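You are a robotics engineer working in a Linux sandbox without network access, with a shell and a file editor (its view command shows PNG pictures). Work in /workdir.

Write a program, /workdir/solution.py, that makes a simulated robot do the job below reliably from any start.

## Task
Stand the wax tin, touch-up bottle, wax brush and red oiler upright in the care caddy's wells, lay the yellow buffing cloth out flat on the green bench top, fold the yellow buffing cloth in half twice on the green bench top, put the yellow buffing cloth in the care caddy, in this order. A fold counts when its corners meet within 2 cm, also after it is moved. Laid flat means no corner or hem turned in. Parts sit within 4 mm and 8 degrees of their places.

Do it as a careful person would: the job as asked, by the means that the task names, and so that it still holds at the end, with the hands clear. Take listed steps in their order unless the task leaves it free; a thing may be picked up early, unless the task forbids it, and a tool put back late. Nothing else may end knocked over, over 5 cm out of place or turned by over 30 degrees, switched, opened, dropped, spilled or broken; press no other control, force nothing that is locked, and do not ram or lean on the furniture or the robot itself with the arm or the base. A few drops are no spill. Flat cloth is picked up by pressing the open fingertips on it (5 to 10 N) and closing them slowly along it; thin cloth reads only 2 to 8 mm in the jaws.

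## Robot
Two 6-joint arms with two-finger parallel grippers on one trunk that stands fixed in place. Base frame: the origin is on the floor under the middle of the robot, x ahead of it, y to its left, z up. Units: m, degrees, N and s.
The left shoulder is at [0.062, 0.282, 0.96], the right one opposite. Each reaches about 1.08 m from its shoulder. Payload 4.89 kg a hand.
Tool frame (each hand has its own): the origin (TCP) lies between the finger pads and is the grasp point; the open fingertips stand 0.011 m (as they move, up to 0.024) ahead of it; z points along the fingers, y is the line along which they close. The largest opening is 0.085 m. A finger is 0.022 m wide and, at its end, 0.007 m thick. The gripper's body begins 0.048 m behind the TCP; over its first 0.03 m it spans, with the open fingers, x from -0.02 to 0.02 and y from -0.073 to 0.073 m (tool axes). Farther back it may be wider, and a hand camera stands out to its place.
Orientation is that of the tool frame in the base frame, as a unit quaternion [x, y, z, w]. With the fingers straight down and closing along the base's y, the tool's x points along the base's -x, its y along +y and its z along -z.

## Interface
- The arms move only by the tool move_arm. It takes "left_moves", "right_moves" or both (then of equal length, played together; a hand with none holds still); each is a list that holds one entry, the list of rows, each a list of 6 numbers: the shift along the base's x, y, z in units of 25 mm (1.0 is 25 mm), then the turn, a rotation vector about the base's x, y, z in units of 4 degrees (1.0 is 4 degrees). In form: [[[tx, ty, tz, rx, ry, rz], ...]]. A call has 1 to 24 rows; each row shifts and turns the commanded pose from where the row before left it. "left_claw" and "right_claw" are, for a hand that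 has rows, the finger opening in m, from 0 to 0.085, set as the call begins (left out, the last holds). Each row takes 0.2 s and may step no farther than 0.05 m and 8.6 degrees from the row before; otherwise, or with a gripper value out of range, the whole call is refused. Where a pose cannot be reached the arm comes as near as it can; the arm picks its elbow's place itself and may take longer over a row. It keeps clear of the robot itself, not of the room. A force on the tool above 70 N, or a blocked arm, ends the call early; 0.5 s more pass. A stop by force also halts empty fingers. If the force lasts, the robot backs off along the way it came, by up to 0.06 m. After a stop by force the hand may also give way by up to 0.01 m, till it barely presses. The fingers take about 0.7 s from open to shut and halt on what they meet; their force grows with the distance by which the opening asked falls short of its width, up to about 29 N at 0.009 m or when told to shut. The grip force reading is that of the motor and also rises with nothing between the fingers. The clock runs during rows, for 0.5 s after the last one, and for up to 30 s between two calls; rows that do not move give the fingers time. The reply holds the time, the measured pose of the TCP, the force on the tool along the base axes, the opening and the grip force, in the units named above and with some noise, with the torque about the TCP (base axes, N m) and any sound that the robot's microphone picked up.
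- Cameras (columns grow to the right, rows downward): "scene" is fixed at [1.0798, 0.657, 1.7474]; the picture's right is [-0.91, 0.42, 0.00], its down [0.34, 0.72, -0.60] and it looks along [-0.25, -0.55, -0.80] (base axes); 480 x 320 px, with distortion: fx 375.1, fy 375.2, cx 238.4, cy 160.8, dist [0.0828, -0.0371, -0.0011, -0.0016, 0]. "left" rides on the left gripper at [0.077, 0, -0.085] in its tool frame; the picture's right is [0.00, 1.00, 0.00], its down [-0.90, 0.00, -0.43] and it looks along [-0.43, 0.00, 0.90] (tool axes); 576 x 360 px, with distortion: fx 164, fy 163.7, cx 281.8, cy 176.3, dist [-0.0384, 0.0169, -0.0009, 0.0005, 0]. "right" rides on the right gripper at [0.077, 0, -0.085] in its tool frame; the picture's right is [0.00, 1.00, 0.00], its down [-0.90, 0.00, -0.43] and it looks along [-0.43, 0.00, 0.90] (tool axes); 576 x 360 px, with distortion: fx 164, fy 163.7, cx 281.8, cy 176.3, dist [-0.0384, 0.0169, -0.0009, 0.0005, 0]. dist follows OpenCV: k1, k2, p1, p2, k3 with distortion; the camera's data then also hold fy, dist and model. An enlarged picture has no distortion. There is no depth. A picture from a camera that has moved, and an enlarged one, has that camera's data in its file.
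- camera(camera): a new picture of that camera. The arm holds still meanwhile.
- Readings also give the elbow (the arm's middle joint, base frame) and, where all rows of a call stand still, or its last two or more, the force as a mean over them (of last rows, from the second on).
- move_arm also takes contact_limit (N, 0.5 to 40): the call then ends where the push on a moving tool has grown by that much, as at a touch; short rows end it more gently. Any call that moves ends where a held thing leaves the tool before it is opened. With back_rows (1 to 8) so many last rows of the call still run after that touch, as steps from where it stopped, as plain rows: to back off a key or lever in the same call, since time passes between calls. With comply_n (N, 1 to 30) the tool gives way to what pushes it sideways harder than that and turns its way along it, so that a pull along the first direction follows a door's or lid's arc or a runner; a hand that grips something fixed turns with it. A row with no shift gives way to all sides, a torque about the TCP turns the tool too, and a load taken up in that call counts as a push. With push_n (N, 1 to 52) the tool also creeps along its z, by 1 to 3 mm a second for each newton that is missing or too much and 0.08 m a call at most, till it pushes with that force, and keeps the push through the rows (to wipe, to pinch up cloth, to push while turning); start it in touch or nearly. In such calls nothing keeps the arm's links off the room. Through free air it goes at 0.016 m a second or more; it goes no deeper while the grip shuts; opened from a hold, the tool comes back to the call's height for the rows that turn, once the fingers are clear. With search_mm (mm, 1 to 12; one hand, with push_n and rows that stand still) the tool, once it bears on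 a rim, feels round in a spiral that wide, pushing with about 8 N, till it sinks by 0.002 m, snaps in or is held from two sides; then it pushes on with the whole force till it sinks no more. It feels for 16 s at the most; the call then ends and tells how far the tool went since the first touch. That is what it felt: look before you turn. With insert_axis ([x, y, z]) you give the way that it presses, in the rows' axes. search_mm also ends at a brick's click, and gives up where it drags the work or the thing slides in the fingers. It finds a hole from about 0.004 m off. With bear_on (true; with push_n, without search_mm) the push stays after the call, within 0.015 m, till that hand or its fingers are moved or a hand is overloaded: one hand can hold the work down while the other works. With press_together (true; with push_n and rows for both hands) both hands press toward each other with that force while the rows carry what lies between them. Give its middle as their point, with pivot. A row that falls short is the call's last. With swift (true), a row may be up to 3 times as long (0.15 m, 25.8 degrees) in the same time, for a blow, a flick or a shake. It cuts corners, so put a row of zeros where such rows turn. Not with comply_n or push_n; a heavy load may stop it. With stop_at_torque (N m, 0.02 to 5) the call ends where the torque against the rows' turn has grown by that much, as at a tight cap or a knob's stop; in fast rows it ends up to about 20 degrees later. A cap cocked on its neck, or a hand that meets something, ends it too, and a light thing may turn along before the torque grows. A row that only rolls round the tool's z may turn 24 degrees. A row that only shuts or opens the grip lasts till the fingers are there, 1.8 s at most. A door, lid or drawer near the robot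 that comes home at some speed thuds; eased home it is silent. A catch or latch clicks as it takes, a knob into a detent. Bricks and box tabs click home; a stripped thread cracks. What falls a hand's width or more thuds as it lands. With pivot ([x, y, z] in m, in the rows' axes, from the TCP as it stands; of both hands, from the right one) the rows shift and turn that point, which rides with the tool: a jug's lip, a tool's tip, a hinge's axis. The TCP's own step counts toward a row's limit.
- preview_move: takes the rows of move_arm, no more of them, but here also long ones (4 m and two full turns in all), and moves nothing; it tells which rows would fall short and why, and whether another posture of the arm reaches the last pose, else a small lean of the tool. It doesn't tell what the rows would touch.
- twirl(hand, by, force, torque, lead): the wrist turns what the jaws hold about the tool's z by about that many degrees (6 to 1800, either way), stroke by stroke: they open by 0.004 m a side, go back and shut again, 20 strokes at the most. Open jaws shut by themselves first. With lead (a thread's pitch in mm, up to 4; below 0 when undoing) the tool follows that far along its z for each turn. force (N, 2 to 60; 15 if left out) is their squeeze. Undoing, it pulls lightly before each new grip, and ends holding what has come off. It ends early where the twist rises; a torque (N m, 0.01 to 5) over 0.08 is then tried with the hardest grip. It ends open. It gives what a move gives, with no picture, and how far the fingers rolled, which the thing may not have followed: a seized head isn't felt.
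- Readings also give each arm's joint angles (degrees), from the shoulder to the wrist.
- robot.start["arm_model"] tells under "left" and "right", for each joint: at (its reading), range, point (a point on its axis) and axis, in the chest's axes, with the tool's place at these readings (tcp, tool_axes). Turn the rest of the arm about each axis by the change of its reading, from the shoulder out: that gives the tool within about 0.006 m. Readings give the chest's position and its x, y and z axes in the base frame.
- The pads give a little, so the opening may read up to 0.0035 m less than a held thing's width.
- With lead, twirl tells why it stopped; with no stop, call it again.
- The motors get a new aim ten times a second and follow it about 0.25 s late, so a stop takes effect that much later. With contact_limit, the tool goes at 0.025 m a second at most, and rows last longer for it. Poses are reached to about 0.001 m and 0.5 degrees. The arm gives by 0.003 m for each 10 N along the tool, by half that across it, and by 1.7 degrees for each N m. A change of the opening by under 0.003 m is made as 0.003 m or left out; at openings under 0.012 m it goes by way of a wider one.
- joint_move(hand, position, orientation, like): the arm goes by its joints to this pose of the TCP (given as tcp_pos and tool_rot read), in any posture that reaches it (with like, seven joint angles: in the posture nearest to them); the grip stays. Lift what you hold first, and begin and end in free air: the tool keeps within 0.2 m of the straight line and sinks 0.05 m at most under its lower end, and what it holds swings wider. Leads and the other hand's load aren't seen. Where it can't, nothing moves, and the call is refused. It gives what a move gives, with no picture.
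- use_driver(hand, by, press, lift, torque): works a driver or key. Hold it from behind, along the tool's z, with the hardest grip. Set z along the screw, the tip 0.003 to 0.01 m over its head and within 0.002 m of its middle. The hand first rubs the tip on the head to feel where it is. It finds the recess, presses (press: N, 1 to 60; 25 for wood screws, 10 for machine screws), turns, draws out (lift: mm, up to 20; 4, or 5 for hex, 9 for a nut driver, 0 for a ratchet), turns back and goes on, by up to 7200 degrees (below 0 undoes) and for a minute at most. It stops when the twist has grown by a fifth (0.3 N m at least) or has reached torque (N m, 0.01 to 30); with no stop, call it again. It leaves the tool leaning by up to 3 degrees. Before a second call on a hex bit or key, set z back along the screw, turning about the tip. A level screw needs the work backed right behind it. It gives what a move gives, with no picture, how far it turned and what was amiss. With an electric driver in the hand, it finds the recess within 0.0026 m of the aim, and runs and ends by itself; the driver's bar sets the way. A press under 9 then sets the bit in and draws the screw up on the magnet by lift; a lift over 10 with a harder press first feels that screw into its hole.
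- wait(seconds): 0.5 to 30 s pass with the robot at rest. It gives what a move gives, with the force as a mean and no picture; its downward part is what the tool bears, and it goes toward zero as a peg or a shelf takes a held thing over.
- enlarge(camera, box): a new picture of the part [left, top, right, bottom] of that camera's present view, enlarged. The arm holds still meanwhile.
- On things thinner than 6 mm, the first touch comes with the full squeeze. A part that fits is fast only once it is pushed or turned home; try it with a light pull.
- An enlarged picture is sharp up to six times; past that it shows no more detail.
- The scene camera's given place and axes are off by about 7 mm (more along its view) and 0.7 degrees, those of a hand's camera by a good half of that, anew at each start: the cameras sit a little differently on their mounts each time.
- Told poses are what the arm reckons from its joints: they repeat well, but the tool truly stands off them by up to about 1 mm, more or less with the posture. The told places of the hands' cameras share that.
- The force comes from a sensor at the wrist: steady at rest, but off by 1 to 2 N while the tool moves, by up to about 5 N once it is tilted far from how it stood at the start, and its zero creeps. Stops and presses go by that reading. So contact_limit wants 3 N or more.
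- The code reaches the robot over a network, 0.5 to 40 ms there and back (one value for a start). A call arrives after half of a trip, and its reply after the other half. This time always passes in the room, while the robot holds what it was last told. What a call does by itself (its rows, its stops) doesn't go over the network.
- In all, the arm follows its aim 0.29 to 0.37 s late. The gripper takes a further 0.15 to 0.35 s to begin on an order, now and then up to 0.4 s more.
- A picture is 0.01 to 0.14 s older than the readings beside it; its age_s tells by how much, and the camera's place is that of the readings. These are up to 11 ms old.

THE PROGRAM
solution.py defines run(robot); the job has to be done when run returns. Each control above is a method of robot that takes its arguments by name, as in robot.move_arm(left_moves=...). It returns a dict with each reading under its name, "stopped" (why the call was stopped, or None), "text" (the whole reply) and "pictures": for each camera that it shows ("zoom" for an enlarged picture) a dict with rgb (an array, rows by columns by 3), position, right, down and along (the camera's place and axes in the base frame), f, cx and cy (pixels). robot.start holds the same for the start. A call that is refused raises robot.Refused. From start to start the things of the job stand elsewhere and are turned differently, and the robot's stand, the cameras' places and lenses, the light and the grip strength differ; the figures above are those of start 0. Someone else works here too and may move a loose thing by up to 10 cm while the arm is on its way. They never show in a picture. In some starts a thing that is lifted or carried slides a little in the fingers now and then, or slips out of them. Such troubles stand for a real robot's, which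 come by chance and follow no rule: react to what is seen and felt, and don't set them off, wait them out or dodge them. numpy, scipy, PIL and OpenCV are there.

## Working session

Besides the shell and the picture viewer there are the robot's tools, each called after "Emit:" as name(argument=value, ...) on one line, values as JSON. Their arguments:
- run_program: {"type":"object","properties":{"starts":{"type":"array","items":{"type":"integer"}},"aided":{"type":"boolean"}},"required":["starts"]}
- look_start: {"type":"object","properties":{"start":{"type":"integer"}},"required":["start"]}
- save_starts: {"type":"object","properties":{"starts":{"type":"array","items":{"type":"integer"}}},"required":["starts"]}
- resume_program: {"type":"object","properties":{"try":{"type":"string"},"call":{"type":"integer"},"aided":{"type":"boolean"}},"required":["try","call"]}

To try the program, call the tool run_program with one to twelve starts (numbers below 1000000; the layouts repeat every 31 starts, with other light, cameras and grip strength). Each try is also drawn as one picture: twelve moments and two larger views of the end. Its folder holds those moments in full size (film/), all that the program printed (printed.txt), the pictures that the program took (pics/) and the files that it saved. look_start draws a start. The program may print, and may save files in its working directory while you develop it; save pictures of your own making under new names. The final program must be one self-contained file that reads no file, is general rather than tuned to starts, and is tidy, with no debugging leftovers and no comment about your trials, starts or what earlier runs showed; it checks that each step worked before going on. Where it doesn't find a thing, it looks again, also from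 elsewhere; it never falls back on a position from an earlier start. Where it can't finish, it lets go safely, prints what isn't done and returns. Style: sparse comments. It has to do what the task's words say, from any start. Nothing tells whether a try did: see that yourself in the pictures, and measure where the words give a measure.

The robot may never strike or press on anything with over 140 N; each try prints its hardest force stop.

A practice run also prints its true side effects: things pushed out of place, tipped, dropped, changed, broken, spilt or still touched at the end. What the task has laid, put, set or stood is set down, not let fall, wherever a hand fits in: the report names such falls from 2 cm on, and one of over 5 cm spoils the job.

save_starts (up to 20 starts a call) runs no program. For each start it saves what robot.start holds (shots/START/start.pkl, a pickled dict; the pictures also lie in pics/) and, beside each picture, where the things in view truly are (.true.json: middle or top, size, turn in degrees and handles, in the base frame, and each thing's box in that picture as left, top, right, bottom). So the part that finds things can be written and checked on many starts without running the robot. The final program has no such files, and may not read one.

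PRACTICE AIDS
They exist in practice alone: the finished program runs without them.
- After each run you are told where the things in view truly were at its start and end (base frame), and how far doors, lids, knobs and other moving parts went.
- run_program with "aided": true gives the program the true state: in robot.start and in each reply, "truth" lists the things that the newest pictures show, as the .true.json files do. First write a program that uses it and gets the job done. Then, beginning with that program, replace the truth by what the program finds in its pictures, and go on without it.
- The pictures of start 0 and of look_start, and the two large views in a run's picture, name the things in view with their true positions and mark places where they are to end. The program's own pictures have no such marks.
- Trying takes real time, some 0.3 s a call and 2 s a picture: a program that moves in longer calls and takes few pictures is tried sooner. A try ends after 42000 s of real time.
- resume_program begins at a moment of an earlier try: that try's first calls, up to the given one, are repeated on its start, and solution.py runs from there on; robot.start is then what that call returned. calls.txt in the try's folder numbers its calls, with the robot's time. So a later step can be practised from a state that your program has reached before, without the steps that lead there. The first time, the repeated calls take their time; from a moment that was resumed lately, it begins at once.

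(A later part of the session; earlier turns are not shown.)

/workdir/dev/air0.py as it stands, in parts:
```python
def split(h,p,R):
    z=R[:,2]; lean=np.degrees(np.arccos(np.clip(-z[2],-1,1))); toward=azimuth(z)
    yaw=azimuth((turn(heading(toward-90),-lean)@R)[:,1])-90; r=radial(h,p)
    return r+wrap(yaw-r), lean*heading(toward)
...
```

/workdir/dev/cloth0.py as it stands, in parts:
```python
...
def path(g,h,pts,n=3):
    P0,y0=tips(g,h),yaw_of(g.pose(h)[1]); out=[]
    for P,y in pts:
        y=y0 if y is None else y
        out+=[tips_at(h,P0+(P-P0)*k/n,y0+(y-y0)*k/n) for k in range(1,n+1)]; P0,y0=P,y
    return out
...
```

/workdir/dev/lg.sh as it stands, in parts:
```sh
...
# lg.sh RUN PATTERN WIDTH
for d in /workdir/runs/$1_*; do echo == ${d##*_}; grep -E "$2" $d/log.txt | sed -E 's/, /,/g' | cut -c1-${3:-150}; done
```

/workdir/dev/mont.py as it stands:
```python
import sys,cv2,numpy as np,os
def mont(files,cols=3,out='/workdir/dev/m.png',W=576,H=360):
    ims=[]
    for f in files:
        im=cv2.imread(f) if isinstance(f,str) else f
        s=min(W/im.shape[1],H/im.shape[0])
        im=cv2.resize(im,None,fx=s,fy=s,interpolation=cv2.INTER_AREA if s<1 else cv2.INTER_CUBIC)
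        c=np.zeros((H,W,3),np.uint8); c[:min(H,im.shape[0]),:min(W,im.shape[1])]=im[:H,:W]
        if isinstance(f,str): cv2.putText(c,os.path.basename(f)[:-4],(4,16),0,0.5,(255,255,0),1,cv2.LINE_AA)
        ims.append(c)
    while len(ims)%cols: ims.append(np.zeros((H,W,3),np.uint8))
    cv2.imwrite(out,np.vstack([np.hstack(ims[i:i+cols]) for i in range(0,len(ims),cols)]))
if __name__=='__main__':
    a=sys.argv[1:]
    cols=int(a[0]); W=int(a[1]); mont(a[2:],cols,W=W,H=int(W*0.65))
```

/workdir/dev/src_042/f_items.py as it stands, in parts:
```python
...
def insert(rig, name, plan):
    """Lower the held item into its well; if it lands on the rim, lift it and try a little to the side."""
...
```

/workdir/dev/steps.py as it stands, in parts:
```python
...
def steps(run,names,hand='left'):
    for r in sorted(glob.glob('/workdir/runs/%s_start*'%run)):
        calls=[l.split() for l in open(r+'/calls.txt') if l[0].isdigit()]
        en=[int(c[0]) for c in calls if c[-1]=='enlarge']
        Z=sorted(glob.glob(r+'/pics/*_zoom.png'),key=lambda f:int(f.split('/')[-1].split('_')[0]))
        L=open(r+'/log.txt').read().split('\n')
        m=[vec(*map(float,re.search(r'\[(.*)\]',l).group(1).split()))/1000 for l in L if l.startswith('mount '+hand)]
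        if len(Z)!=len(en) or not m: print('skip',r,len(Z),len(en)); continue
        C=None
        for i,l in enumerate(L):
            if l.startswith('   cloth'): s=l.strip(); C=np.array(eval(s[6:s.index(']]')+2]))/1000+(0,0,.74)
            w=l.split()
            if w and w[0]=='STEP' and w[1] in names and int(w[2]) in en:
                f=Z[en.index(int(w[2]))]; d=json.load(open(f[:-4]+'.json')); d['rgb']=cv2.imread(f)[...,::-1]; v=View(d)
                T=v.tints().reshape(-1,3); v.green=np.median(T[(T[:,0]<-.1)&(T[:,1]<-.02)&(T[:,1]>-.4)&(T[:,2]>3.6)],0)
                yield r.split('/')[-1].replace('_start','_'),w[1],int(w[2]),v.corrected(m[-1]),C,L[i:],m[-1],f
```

Emit:
run_program(starts=[195,197,200,202,205,208,209,215,217,221,224,225], aided=true)

```text
start 195: the program ran to its end; ended at 1701 s after 989 calls; force stops 0; side effects: none; picture: runs/055_start195/film.png
truly, at the start (base frame, m): care caddy middle [0.933, -0.214, 0.753], turned 37.0 degrees; small wax tin middle [0.722, 0.098, 0.76], turned 61.0 degrees; touch-up bottle middle [0.762, 0.314, 0.783], turned 17.0 degrees; wax brush middle [0.701, -0.064, 0.782], turned 42.0 degrees; red oiler middle [0.691, 0.215, 0.782], turned 10.0 degrees; yellow buffing cloth middle [0.894, 0.184, 0.764], its own corners [[0.834, 0.174, 0.741], [0.879, 0.087, 0.741], [0.845, 0.163, 0.775], [0.899, 0.312, 0.741]], 18% lying open; green bench top top [0.92, -0.125, 0.74], turned -90.0 degrees; care caddy top [0.956, -0.244, 0.746], turned 37.0 degrees; model drawer middle [0.704, 0.545, 0.765], turned -93.0 degrees; bed slat middle [0.89, 0.488, 0.753], turned -90.0 degrees; bed slat middle [0.89, 0.529, 0.753], turned -90.0 degrees; bed slat middle [0.89, 0.57, 0.753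], turned -90.0 degrees; model drawer middle [0.704, 0.675, 0.765], turned -88.0 degrees; slat rest middle [0.89, 0.59, 0.745], turned -90.0 degrees; bed slat middle [0.89, 0.611, 0.753], turned -90.0 degrees; bed slat middle [0.89, 0.652, 0.753], turned -90.0 degrees
truly, at the end (base frame, m): care caddy middle [0.933, -0.214, 0.753], turned 37.0 degrees; small wax tin middle [0.806, -0.172, 0.766], turned 54.0 degrees; touch-up bottle middle [0.859, -0.132, 0.789], turned 12.0 degrees; wax brush middle [0.902, -0.1, 0.788], turned 47.0 degrees; red oiler middle [0.939, -0.073, 0.788], turned 7.0 degrees; yellow buffing cloth middle [0.957, -0.249, 0.749], its own corners [[0.942, -0.359, 0.749], [0.943, -0.362, 0.747], [0.947, -0.358, 0.752], [0.945, -0.361, 0.75]], 27% lying open; green bench top top [0.92, -0.125, 0.74], turned -90.0 degrees; care caddy top [0.956, -0.245, 0.746], turned 37.0 degrees; model drawer middle [0.704, 0.545, 0.765], turned -93.0 degrees; model drawer middle [0.704, 0.675, 0.765], turned -88.0 degrees

start 197: the program ran to its end; ended at 883 s after 524 calls; force stops 0; side effects: none; picture: runs/055_start197/film.png
truly, at the start (base frame, m): care caddy middle [0.868, -0.242, 0.753], turned 89.0 degrees; small wax tin middle [0.826, -0.013, 0.76], turned -117.0 degrees; touch-up bottle middle [0.738, 0.192, 0.783], turned 128.0 degrees; wax brush middle [0.691, -0.019, 0.782], turned -140.0 degrees; red oiler middle [0.652, 0.28, 0.782], turned -151.0 degrees; yellow buffing cloth middle [0.895, 0.303, 0.762], its own corners [[0.836, 0.298, 0.741], [0.887, 0.195, 0.741], [0.844, 0.275, 0.769], [0.878, 0.447, 0.741]], 17% lying open; green bench top top [0.92, -0.075, 0.74], turned -90.0 degrees;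 care caddy top [0.906, -0.242, 0.746], turned 89.0 degrees
truly, at the end (base frame, m): care caddy middle [0.868, -0.242, 0.753], turned 89.0 degrees; small wax tin middle [0.758, -0.315, 0.766], turned -128.0 degrees; touch-up bottle middle [0.758, -0.248, 0.789], turned 146.0 degrees; wax brush middle [0.758, -0.194, 0.788], turned -94.0 degrees; red oiler middle [0.758, -0.15, 0.788], turned -121.0 degrees; yellow buffing cloth middle [0.906, -0.244, 0.749], its own corners [[0.831, -0.165, 0.752], [0.832, -0.159, 0.751], [0.832, -0.158, 0.749], [0.827, -0.158, 0.748]], 26% lying open; green bench top top [0.92, -0.075, 0.74], turned -90.0 degrees; care caddy top [0.906, -0.242, 0.746], turned 89.0 degrees; model drawer middle [0.704, 0.595, 0.765], turned -93.0 degrees; model drawer middle [0.704, 0.725, 0.765], turned -88.0 degrees

start 200: the program ran to its end; ended at 440 s after 266 calls; force stops 0; side effects: none; picture: runs/055_start200/film.png
truly, at the start (base frame, m): care caddy middle [0.832, -0.354, 0.753], turned -119.0 degrees; small wax tin middle [0.792, -0.115, 0.76], turned -56.0 degrees; touch-up bottle middle [0.699, -0.078, 0.783], turned -128.0 degrees; wax brush middle [0.782, 0.05, 0.782], turned 86.0 degrees; red oiler middle [0.786, 0.26, 0.782], turned 74.0 degrees; yellow buffing cloth middle [0.918, 0.18, 0.764], its own corners [[0.876, 0.187, 0.741], [0.917, 0.08, 0.741], [0.866, 0.148, 0.766], [0.898, 0.266, 0.744]], 15% lying open; green bench top top [0.92, -0.125, 0.74], turned -90.0 degrees; care caddy top [0.799, -0.336, 0.746], turned -119.0 degrees; model drawer middle [0.704, 0.545, 0.765], turned -93.0 degrees; bed slat middle [0.89, 0.488, 0.753], turned -90.0 degrees
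truly, at the end (base frame, m): care caddy middle [0.832, -0.354, 0.753], turned -119.0 degrees; small wax tin middle [0.963, -0.343, 0.766], turned -67.0 degrees; touch-up bottle middle [0.932, -0.402, 0.789], turned -113.0 degrees; wax brush middle [0.906, -0.448, 0.788], turned 101.0 degrees; red oiler middle [0.863, -0.204, 0.751], turned 62.0 degrees; yellow buffing cloth middle [0.918, 0.18, 0.764], its own corners [[0.876, 0.187, 0.741], [0.917, 0.08, 0.741], [0.866, 0.148, 0.766], [0.898, 0.266, 0.744]], 15% lying open; green bench top top [0.92, -0.125, 0.74], turned -90.0 degrees; care caddy top [0.799, -0.336, 0.746], turned -119.0 degrees; model drawer middle [0.704, 0.545, 0.765], turned -93.0 degrees; model drawer middle [0.704, 0.675, 0.765], turned -88.0 degrees
Stopped because the red oiler is not in its well. Not done: standing the red oiler in its well; folding the cloth and putting it in the caddy.

start 202: the program ran to its end; ended at 951 s after 587 calls; force stops 0; side effects: none; picture: runs/055_start202/film.png
truly, at the start (base frame, m): care caddy middle [0.932, -0.419, 0.753], turned 113.0 degrees; small wax tin middle [0.698, -0.165, 0.76], turned -55.0 degrees; touch-up bottle middle [0.742, 0.36, 0.783], turned 56.0 degrees; wax brush middle [0.643, 0.26, 0.782], turned -170.0 degrees; red oiler middle [0.755, 0.22, 0.782], turned -10.0 degrees; yellow buffing cloth middle [0.889, 0.203, 0.766], its own corners [[0.824, 0.195, 0.741], [0.891, 0.103, 0.741], [0.843, 0.183, 0.771], [0.859, 0.303, 0.741]], 16% lying open; green bench top top [0.92, -0.125, 0.74], turned -90.0 degrees; care caddy top [0.967, -0.404, 0.746], turned 113.0 degrees
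truly, at the end (base frame, m): care caddy middle [0.932, -0.419, 0.753], turned 113.0 degrees; small wax tin middle [0.857, -0.53, 0.766], turned -63.0 degrees; touch-up bottle middle [0.833, -0.467, 0.789], turned -59.0 degrees; wax brush middle [0.812, -0.419, 0.788], turned -171.0 degrees; red oiler middle [0.795, -0.377, 0.788], turned -91.0 degrees; yellow buffing cloth middle [0.961, -0.405, 0.749], its own corners [[0.858, -0.371, 0.751], [0.856, -0.361, 0.747], [0.858, -0.36, 0.749], [0.855, -0.361, 0.751]], 27% lying open; green bench top top [0.92, -0.125, 0.74], turned -90.0 degrees; care caddy top [0.967, -0.404, 0.746], turned 113.0 degrees; model drawer middle [0.704, 0.545, 0.765], turned -93.0 degrees; model drawer middle [0.704, 0.675, 0.765], turned -88.0 degrees

start 205: the program ran to its end; ended at 1701 s after 971 calls; force stops 0; side effects: ck cloth is still touched; picture: runs/055_start205/film.png
truly, at the start (base frame, m): care caddy middle [0.947, -0.357, 0.753], turned 164.0 degrees; small wax tin middle [0.71, -0.165, 0.76], turned -71.0 degrees; touch-up bottle middle [0.83, -0.085, 0.783], turned 26.0 degrees; wax brush middle [0.73, 0.232, 0.782], turned -140.0 degrees; red oiler middle [0.743, 0.287, 0.782], turned -67.0 degrees; yellow buffing cloth middle [0.897, 0.165, 0.763], its own corners [[0.844, 0.163, 0.741], [0.893, 0.059, 0.741], [0.843, 0.11, 0.764], [0.879, 0.272, 0.741]], 17% lying open; green bench top top [0.92, -0.125, 0.74], turned -90.0 degrees; care caddy top [0.958, -0.321, 0.746], turned 164.0 degrees
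truly, at the end (base frame, m): care caddy middle [0.947, -0.357, 0.753], turned 164.0 degrees; small wax tin middle [0.988, -0.483, 0.766], turned -93.0 degrees; touch-up bottle middle [0.924, -0.464, 0.789], turned 20.0 degrees; wax brush middle [0.873, -0.45, 0.788], turned -177.0 degrees; red oiler middle [0.829, -0.437, 0.788], turned -106.0 degrees; yellow buffing cloth middle [0.719, 0.05, 0.744], its own corners [[0.615, 0.036, 0.743], [0.603, 0.033, 0.741], [0.605, 0.031, 0.743], [0.612, 0.036, 0.741]], 27% lying open; green bench top top [0.92, -0.125, 0.74], turned -90.0 degrees; care caddy top [0.958, -0.321, 0.746], turned 164.0 degrees

start 208: the program ran to its end; ended at 1060 s after 629 calls; force stops 0; side effects: none; picture: runs/055_start208/film.png
truly, at the start (base frame, m): care caddy middle [0.93, -0.376, 0.753], turned 9.0 degrees; small wax tin middle [0.853, -0.122, 0.76], turned -27.0 degrees; touch-up bottle middle [0.657, -0.01, 0.783], turned -74.0 degrees; wax brush middle [0.786, -0.008, 0.782], turned -133.0 degrees; red oiler middle [0.798, 0.095, 0.782], turned 92.0 degrees; yellow buffing cloth middle [0.879, 0.166, 0.761], its own corners [[0.815, 0.143, 0.741], [0.896, 0.077, 0.741], [0.837, 0.112, 0.781], [0.906, 0.279, 0.741]], 19% lying open; green bench top top [0.92, -0.125, 0.74], turned -90.0 degrees; care caddy top [0.937, -0.413, 0.746], turned 9.0 degrees
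truly, at the end (base frame, m): care caddy middle [0.93, -0.375, 0.753], turned 9.0 degrees; small wax tin middle [0.838, -0.278, 0.766], turned -27.0 degrees; touch-up bottle middle [0.905, -0.267, 0.789], turned -77.0 degrees; wax brush middle [0.956, -0.259, 0.788], turned -132.0 degrees; red oiler middle [1.002, -0.251, 0.788], turned 77.0 degrees; yellow buffing cloth middle [0.942, -0.41, 0.749], its own corners [[0.865, -0.494, 0.748], [0.871, -0.493, 0.75], [0.875, -0.493, 0.752], [0.866, -0.499, 0.747]], 26% lying open; green bench top top [0.92, -0.125, 0.74], turned -90.0 degrees; care caddy top [0.937, -0.413, 0.746], turned 9.0 degrees; model drawer middle [0.704, 0.546, 0.765], turned -93.0 degrees; model drawer middle [0.704, 0.675, 0.765], turned -88.0 degrees

start 209: the program ran to its end; ended at 988 s after 617 calls; force stops 0; side effects: none; picture: runs/055_start209/film.png
truly, at the start (base frame, m): care caddy middle [0.858, -0.409, 0.753], turned 48.0 degrees; small wax tin middle [0.787, -0.063, 0.76], turned 105.0 degrees; touch-up bottle middle [0.706, 0.361, 0.783], turned -179.0 degrees; wax brush middle [0.747, 0.159, 0.782], turned 96.0 degrees; red oiler middle [0.634, 0.255, 0.782], turned -99.0 degrees; yellow buffing cloth middle [0.881, 0.215, 0.76], its own corners [[0.84, 0.235, 0.741], [0.868, 0.11, 0.741], [0.819, 0.204, 0.769], [0.907, 0.345, 0.741]], 18% lying open; green bench top top [0.92, -0.125, 0.74], turned -90.0 degrees; care caddy top [0.886, -0.434, 0.746], turned 48.0 degrees
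truly, at the end (base frame, m): care caddy middle [0.858, -0.409, 0.753], turned 48.0 degrees; small wax tin middle [0.725, -0.391, 0.766], turned 104.0 degrees; touch-up bottle middle [0.77, -0.342, 0.789], turned 175.0 degrees; wax brush middle [0.807, -0.303, 0.787], turned 112.0 degrees; red oiler middle [0.836, -0.268, 0.788], turned -102.0 degrees; yellow buffing cloth middle [0.88, -0.439, 0.749], its own corners [[0.873, -0.326, 0.749], [0.872, -0.323, 0.747], [0.864, -0.331, 0.753], [0.867, -0.327, 0.749]], 27% lying open; green bench top top [0.92, -0.125, 0.74], turned -90.0 degrees; care caddy top [0.886, -0.434, 0.746], turned 48.0 degrees; model drawer middle [0.704, 0.545, 0.765], turned -93.0 degrees; model drawer middle [0.704, 0.675, 0.765], turned -88.0 degrees

start 215: the program ran to its end; ended at 709 s after 452 calls; force stops 0; side effects: none; picture: runs/055_start215/film.png
truly, at the start (base frame, m): care caddy middle [0.904, -0.241, 0.753], turned -97.0 degrees; small wax tin middle [0.812, -0.055, 0.76], turned -9.0 degrees; touch-up bottle middle [0.754, 0.194, 0.783], turned 133.0 degrees; wax brush middle [0.834, 0.261, 0.782], turned 75.0 degrees; red oiler middle [0.736, 0.06, 0.782], turned -143.0 degrees; yellow buffing cloth middle [0.961, 0.194, 0.763], its own corners [[0.91, 0.169, 0.741], [1.007, 0.081, 0.744], [0.921, 0.134, 0.773], [0.95, 0.25, 0.741]], 18% lying open; green bench top top [0.97, -0.125, 0.74], turned -90.0 degrees; care caddy top [0.866, -0.237, 0.746], turned -97.0 degrees; model drawer middle [0.754, 0.545, 0.765], turned -93.0 degrees; bed slat middle [0.94, 0.488, 0.753], turned -90.0 degrees; bed slat middle [0.94, 0.529, 0.753], turned -90.0 degrees; model drawer middle [0.754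, 0.675, 0.765], turned -88.0 degrees; bed slat middle [0.94, 0.57, 0.753], turned -90.0 degrees; slat rest middle [0.94, 0.59, 0.745], turned -90.0 degrees
truly, at the end (base frame, m): care caddy middle [0.904, -0.241, 0.753], turned -97.0 degrees; small wax tin middle [1.023, -0.179, 0.766], turned -10.0 degrees; touch-up bottle middle [1.014, -0.246, 0.789], turned 153.0 degrees; wax brush middle [1.007, -0.299, 0.787], turned 100.0 degrees; red oiler middle [1.003, -0.345, 0.788], turned 23.0 degrees; yellow buffing cloth middle [0.869, -0.24, 0.749], its own corners [[0.774, -0.299, 0.751], [0.784, -0.302, 0.754], [0.776, -0.313, 0.748], [0.776, -0.306, 0.749]], 27% lying open; green bench top top [0.97, -0.125, 0.74], turned -90.0 degrees; care caddy top [0.866, -0.237, 0.746], turned -97.0 degrees; model drawer middle [0.754, 0.545, 0.765], turned -93.0 degrees; model drawer middle [0.754, 0.675, 0.765], turned -88.0 degrees

start 217: the program ran to its end; ended at 795 s after 493 calls; force stops 0; side effects: none; picture: runs/055_start217/film.png
truly, at the start (base frame, m): care caddy middle [0.886, -0.219, 0.753], turned 78.0 degrees; small wax tin middle [0.764, -0.012, 0.76], turned 125.0 degrees; touch-up bottle middle [0.763, 0.406, 0.783], turned -152.0 degrees; wax brush middle [0.685, 0.385, 0.782], turned -161.0 degrees; red oiler middle [0.689, 0.136, 0.782], turned -166.0 degrees; yellow buffing cloth middle [0.849, 0.241, 0.761], its own corners [[0.796, 0.24, 0.741], [0.845, 0.138, 0.742], [0.79, 0.226, 0.768], [0.847, 0.356, 0.741]], 17% lying open; green bench top top [0.92, -0.025, 0.74], turned -90.0 degrees; care caddy top [0.923, -0.227, 0.746], turned 78.0 degrees; model drawer middle [0.704, 0.645, 0.765], turned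 -93.0 degrees
truly, at the end (base frame, m): care caddy middle [0.886, -0.219, 0.753], turned 78.0 degrees; small wax tin middle [0.763, -0.27, 0.766], turned 116.0 degrees; touch-up bottle middle [0.777, -0.205, 0.789], turned 179.0 degrees; wax brush middle [0.787, -0.152, 0.788], turned 65.0 degrees; red oiler middle [0.797, -0.109, 0.788], turned -135.0 degrees; yellow buffing cloth middle [0.918, -0.235, 0.749], its own corners [[0.854, -0.14, 0.75], [0.856, -0.15, 0.753], [0.85, -0.141, 0.747], [0.852, -0.141, 0.749]], 27% lying open; green bench top top [0.92, -0.025, 0.74], turned -90.0 degrees; care caddy top [0.923, -0.227, 0.746], turned 78.0 degrees; model drawer middle [0.704, 0.645, 0.765], turned -93.0 degrees; model drawer middle [0.704, 0.775, 0.765], turned -88.0 degrees

start 221: the program ran to its end; ended at 958 s after 581 calls; force stops 0; side effects: none; picture: runs/055_start221/film.png
truly, at the start (base frame, m): care caddy middle [0.907, -0.239, 0.753], turned 84.0 degrees; small wax tin middle [0.866, 0.034, 0.76], turned -78.0 degrees; touch-up bottle middle [0.736, 0.057, 0.783], turned -45.0 degrees; wax brush middle [0.808, -0.069, 0.782], turned -64.0 degrees; red oiler middle [0.703, 0.127, 0.782], turned -77.0 degrees; yellow buffing cloth middle [0.917, 0.206, 0.766], its own corners [[0.867, 0.201, 0.741], [0.934, 0.109, 0.741], [0.868, 0.174, 0.769], [0.877, 0.253, 0.741]], 16% lying open; green bench top top [0.92, -0.125, 0.74], turned -90.0 degrees; care caddy top [0.944, -0.243, 0.746], turned 84.0 degrees
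truly, at the end (base frame, m): care caddy middle [0.907, -0.239, 0.753], turned 84.0 degrees; small wax tin middle [0.79, -0.302, 0.766], turned -90.0 degrees; touch-up bottle middle [0.796, -0.235, 0.789], turned -47.0 degrees; wax brush middle [0.801, -0.183, 0.788], turned -22.0 degrees; red oiler middle [0.807, -0.138, 0.788], turned -47.0 degrees; yellow buffing cloth middle [0.943, -0.248, 0.75], its own corners [[0.87, -0.167, 0.75], [0.872, -0.156, 0.747], [0.879, -0.158, 0.749], [0.867, -0.169, 0.749]], 26% lying open; green bench top top [0.92, -0.125, 0.74], turned -90.0 degrees; care caddy top [0.944, -0.243, 0.746], turned 84.0 degrees; model drawer middle [0.704, 0.545, 0.765], turned -93.0 degrees; model drawer middle [0.704, 0.675, 0.765], turned -88.0 degrees

start 224: the program ran to its end; ended at 1702 s after 1023 calls; force stops 0; side effects: none; picture: runs/055_start224/film.png
truly, at the start (base frame, m): care caddy middle [0.902, -0.366, 0.753], turned -139.0 degrees; small wax tin middle [0.737, -0.128, 0.76], turned 108.0 degrees; touch-up bottle middle [0.808, -0.035, 0.783], turned -115.0 degrees; wax brush middle [0.718, 0.319, 0.782], turned -100.0 degrees; red oiler middle [0.718, -0.02, 0.782], turned 44.0 degrees; yellow buffing cloth middle [0.917, 0.23, 0.762], its own corners [[0.866, 0.207, 0.741], [0.964, 0.136, 0.741], [0.895, 0.173, 0.775], [0.867, 0.287, 0.741]], 17% lying open; green bench top top [0.92, -0.125, 0.74], turned -90.0 degrees; care caddy top [0.877, -0.337, 0.746], turned -139.0 degrees; model drawer middle [0.704, 0.546, 0.765], turned -93.0 degrees
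truly, at the end (base frame, m): care caddy middle [0.902, -0.366, 0.753], turned -139.0 degrees; small wax tin middle [1.031, -0.4, 0.766], turned 103.0 degrees; touch-up bottle middle [0.98, -0.444, 0.789], turned -114.0 degrees; wax brush middle [0.94, -0.478, 0.788], turned -20.0 degrees; red oiler middle [0.905, -0.509, 0.788], turned 71.0 degrees; yellow buffing cloth middle [0.726, 0.191, 0.755], its own corners [[0.7, 0.048, 0.744], [0.754, 0.265, 0.741], [0.719, 0.169, 0.748], [0.688, 0.071, 0.741]], 24% lying open; green bench top top [0.92, -0.125, 0.74], turned -90.0 degrees; care caddy top [0.877, -0.337, 0.746], turned -139.0 degrees; model drawer middle [0.704, 0.546, 0.765], turned -93.0 degrees; model drawer middle [0.704, 0.675, 0.765], turned -88.0 degrees

start 225: the program ran to its end; ended at 1693 s after 986 calls; force stops 0; side effects: none; picture: runs/055_start225/film.png
truly, at the start (base frame, m): care caddy middle [0.904, -0.382, 0.753], turned -30.0 degrees; small wax tin middle [0.738, 0.075, 0.76], turned -47.0 degrees; touch-up bottle middle [0.687, -0.059, 0.783], turned -9.0 degrees; wax brush middle [0.745, 0.168, 0.782], turned 21.0 degrees; red oiler middle [0.765, 0.29, 0.782], turned -106.0 degrees; yellow buffing cloth middle [0.926, 0.154, 0.763], its own corners [[0.876, 0.126, 0.741], [0.973, 0.063, 0.741], [0.899, 0.126, 0.797], [0.869, 0.274, 0.741]], 20% lying open; green bench top top [0.92, -0.125, 0.74], turned -90.0 degrees; care caddy top [0.885, -0.415, 0.746], turned -30.0 degrees
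truly, at the end (base frame, m): care caddy middle [0.904, -0.382, 0.753], turned -30.0 degrees; small wax tin middle [0.894, -0.249, 0.766], turned -72.0 degrees; touch-up bottle middle [0.952, -0.282, 0.789], turned -18.0 degrees; wax brush middle [0.998, -0.309, 0.788], turned 8.0 degrees; red oiler middle [1.037, -0.331, 0.788], turned -166.0 degrees; yellow buffing cloth middle [0.885, -0.416, 0.749], its own corners [[0.775, -0.437, 0.75], [0.772, -0.441, 0.749], [0.778, -0.444, 0.753], [0.774, -0.441, 0.751]], 27% lying open; green bench top top [0.92, -0.125, 0.74], turned -90.0 degrees; care caddy top [0.885, -0.415, 0.746], turned -30.0 degrees; model drawer middle [0.704, 0.545, 0.765], turned -93.0 degrees; model drawer middle [0.704, 0.675, 0.765], turned -88.0 degrees
```

```bash
cd /workdir; cp -r src dev/src_055; cat > dev/ends.py <<'E'
import sys,glob,json; sys.path.insert(0,'/workdir'); sys.path.insert(0,'/workdir/dev')
import cv2, numpy as np
from mont import mont
ims=[]
for r in sorted(glob.glob('/workdir/runs/%s_start*'%sys.argv[1])):
    f=sorted(glob.glob(r+'/pics/*_zoom.png'),key=lambda f:int(f.split('/')[-1].split('_')[0]))[-1]
    im=cv2.imread(f); h=cv2.cvtColor(im,cv2.COLOR_BGR2HSV); m=((h[...,0]>18)&(h[...,0]<34)&(h[...,1]>120)&(h[...,2]>80)).astype(np.uint8)
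    c=max(cv2.findContours(m,0,1)[0],key=cv2.contourArea,default=None)
    if c is not None:
        x,y,w,hh=cv2.boundingRect(c); im=im[max(y-40,0):y+hh+40,max(x-40,0):x+w+40]
    s=310/max(im.shape[:2]); im=cv2.resize(im,None,fx=s,fy=s,interpolation=cv2.INTER_CUBIC); im=cv2.addWeighted(im,2.2,cv2.GaussianBlur(im,(0,0),8),-1.2,0)
    cv2.putText(im,r.split('start')[-1],(4,18),0,.6,(255,0,0),2); ims.append(im)
mont(ims,6,W=310,H=310)
E
python3 dev/ends.py 055; for s in 195 197 202 205 208 209 215 217 221 224 225; do echo "== $s: $(grep -E 'TROUBLE|ROUND|FLAT|STOWED|ITEMS|tilt \[|gap|hollow|in tray' runs/055_start$s/log.txt | sed -E 's/ROUND ([0-9]+) call [0-9]+/R\1/; s/ +/ /g; s/TROUBLE/!!/; s/\. /,/g' | cut -c1-70 | tr '\n' '|')"; done
```

```text
== 195: !! stopped in row 1 (right hand): the held thing left the tool; the co|ITEMS DONE 130 150.1|R0|!! the hands hold the cloth too close together|R1|R2|R3|!! the right arm would touch something at [ 0.94 -0,0.77]|R5|FLAT 543| tilt [-0.46 0.46] [ 4.9 -5.7]| gap 2 [169,339,168,335.] [5,3,3,2.]| hollow 0.00| gap 17 [176,174,159,168.] [5,1,3,4.]|!! the corners of the fold do not meet|!! the cloth does not lie as it should|R0|R1|R2|R3|R4|FLAT 866| tilt [0.03 0.02] [0.2 0.4]| gap 6 [170,338,168,340.] [6,0,1,3.]| hollow 0.00| gap 11 [173,172,164,173.] [3,2,4,5.]| hollow 0.00| in tray 100 misfit 2.2|
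== 197: !! the wax tin is not where it was|ITEMS DONE 130 151.5|R0|!! the hands hold the cloth too close together|R1|R2|R3|R4|R5|FLAT 402| tilt [-0.01 -0.13] [-1.3 -0.2]| gap 4 [170,338,169,335.] [6,2,4,5.]| hollow 0.00| gap 9 [173,174,172,169.] [3,1,4,3.]| hollow 0.00| in tray 94 misfit 2.0| in tray -14 misfit 0.3|STOWED 523|
== 202: !! there is no way to carry the touch-up bottle|!! the touch-up bottle is not where it was|ITEMS DONE 188 222.8|R0|R1|R2|R3|R4|FLAT 465| tilt [0.04 0.04] [0.4 0.5]| gap 5 [170,340,168,337.] [2,1,3,2.]| hollow 0.00| gap 15 [174,173,170,178.] [ 1,4,3,10.]| hollow 0.02| in tray 101 misfit 2.1| in tray -18 misfit 0.4|STOWED 586|
== 205: ITEMS DONE 139 150.5|R0|R1|R2|R3|R4|R5|!! the arms would meet at [0.7 0.03 0.85]|R6|R7|R8|R9|R10|R11|R12|FLAT 884| tilt [-0.15 -0.11] [-1.1 -1.8]| gap 3 [170,339,168,335.] [2,1,3,3.]| hollow 0.00| gap 15 [173,173,170,179.] [ 4,3,4,11.]|
== 208: ITEMS DONE 107 119.9|R0|!! the hands hold the cloth too close together|R1|R2|!! the hands hold the cloth too close together|R3|R4|R5|FLAT 496| tilt [ 0.17 -0.01] [-0.1 2.1]| gap 6 [169,337,170,341.] [6,1,1,5.]| hollow 0.00| gap 8 [172,173,172,172.] [2,3,3,5.]| hollow 0.00| in tray 120 misfit 2.0| in tray -1 misfit 0.5| in tray -10 misfit 0.6|STOWED 628|
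== 209: !! the wax brush has slid in the fingers|!! the red oiler has slid in the fingers|ITEMS DONE 190 233.2|R0|!! the hands hold the cloth too close together|R1|!! the cloth is not in view|R2|R3|R4|FLAT 494| tilt [-0.35 -0.1 ] [-1.1 -4.2]| gap 1 [169,338,168,337.] [4,1,4,3.]| hollow 0.00| gap 13 [171,171,173,178.] [2,2,3,9.]| hollow 0.00| in tray 99 misfit 2.5| in tray -12 misfit 0.3|STOWED 616|
== 215: !! the red oiler has slid in the fingers|!! stopped in row 9 (left hand): the held thing left the tool; the com|ITEMS DONE 186 235.6|R0|R1|R2|FLAT 330| tilt [-0.33 0.17] [ 1.9 -4.1]| gap 2 [169,340,169,337.] [3,4,4,3.]| hollow 0.00| gap 12 [173,172,165,163.] [ 2,5,11,9.]| hollow 0.00| in tray 111 misfit 2.6| in tray -11 misfit 0.8|STOWED 451|
== 217: ITEMS DONE 137 161.9|R0|R1|R2|!! the right hand did not arrive|R3|R4|R5|FLAT 371| tilt [-0.55 -0.01] [-0.1 -6.6]| gap 5 [168,337,171,335.] [3,3,2,2.]| hollow 0.00| gap 8 [172,175,164,168.] [1,3,3,6.]| hollow 0.00| in tray 104 misfit 138.9| in tray -10 misfit 0.5|STOWED 492|
== 221: ITEMS DONE 103 112.8|R0|R1|R2|R3|R4|R5|FLAT 459| tilt [-0.32 -0.03] [-0.3 -3.8]| gap 7 [167,333,170,342.] [9,2,0,6.]| hollow 0.00| gap 9 [168,176,172,174.] [4,3,4,7.]| hollow 0.00| in tray 103 misfit 4.1| in tray -16 misfit 0.7|STOWED 580|
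== 224: !! the wax brush has slid in the fingers|!! the right hand would leave its reach at [ 0.63 -0.16 0.86]|!! the wax brush has slid in the fingers|ITEMS DONE 261 324.6|R0|R1|R2|FLAT 406| tilt [-0.43 -0.17] [-1.8 -5.3]| gap 3 [168,338,170,337.] [ 3,3,15,4.]| hollow 0.00| gap 19 [175,172,171,180.] [ 7,2,3,12.]|!! the corners of the fold do not meet|!! the cloth does not lie as it should|R0|R1|R2|R3|!! the left hand cannot get at the corner at [ 0.71 -0.02 0.74]|R4|R5|!! the hands hold the cloth too close together|R6|
== 225: ITEMS DONE 141 140.9|R0|!! the hands hold the cloth too close together|R1|!! the left hand cannot get at the corner at [ 0.73 -0.01 0.74]|R2|R3|R4|FLAT 480| tilt [ 0.32 -0.44] [-4.7 3.9]|!! the fold has not come out square|!! the cloth does not lie as it should|R0|R1|R2|R3|R4|R5|FLAT 864| tilt [0.01 0.03] [0.3 0.1]| gap 3 [169,337,170,338.] [5,3,5,3.]| hollow 0.00| gap 11 [173,174,171,173.] [1,3,4,5.]| hollow 0.00| in tray 96 misfit 2.5| in tray -17 misfit 0.3|STOWED 985|
```

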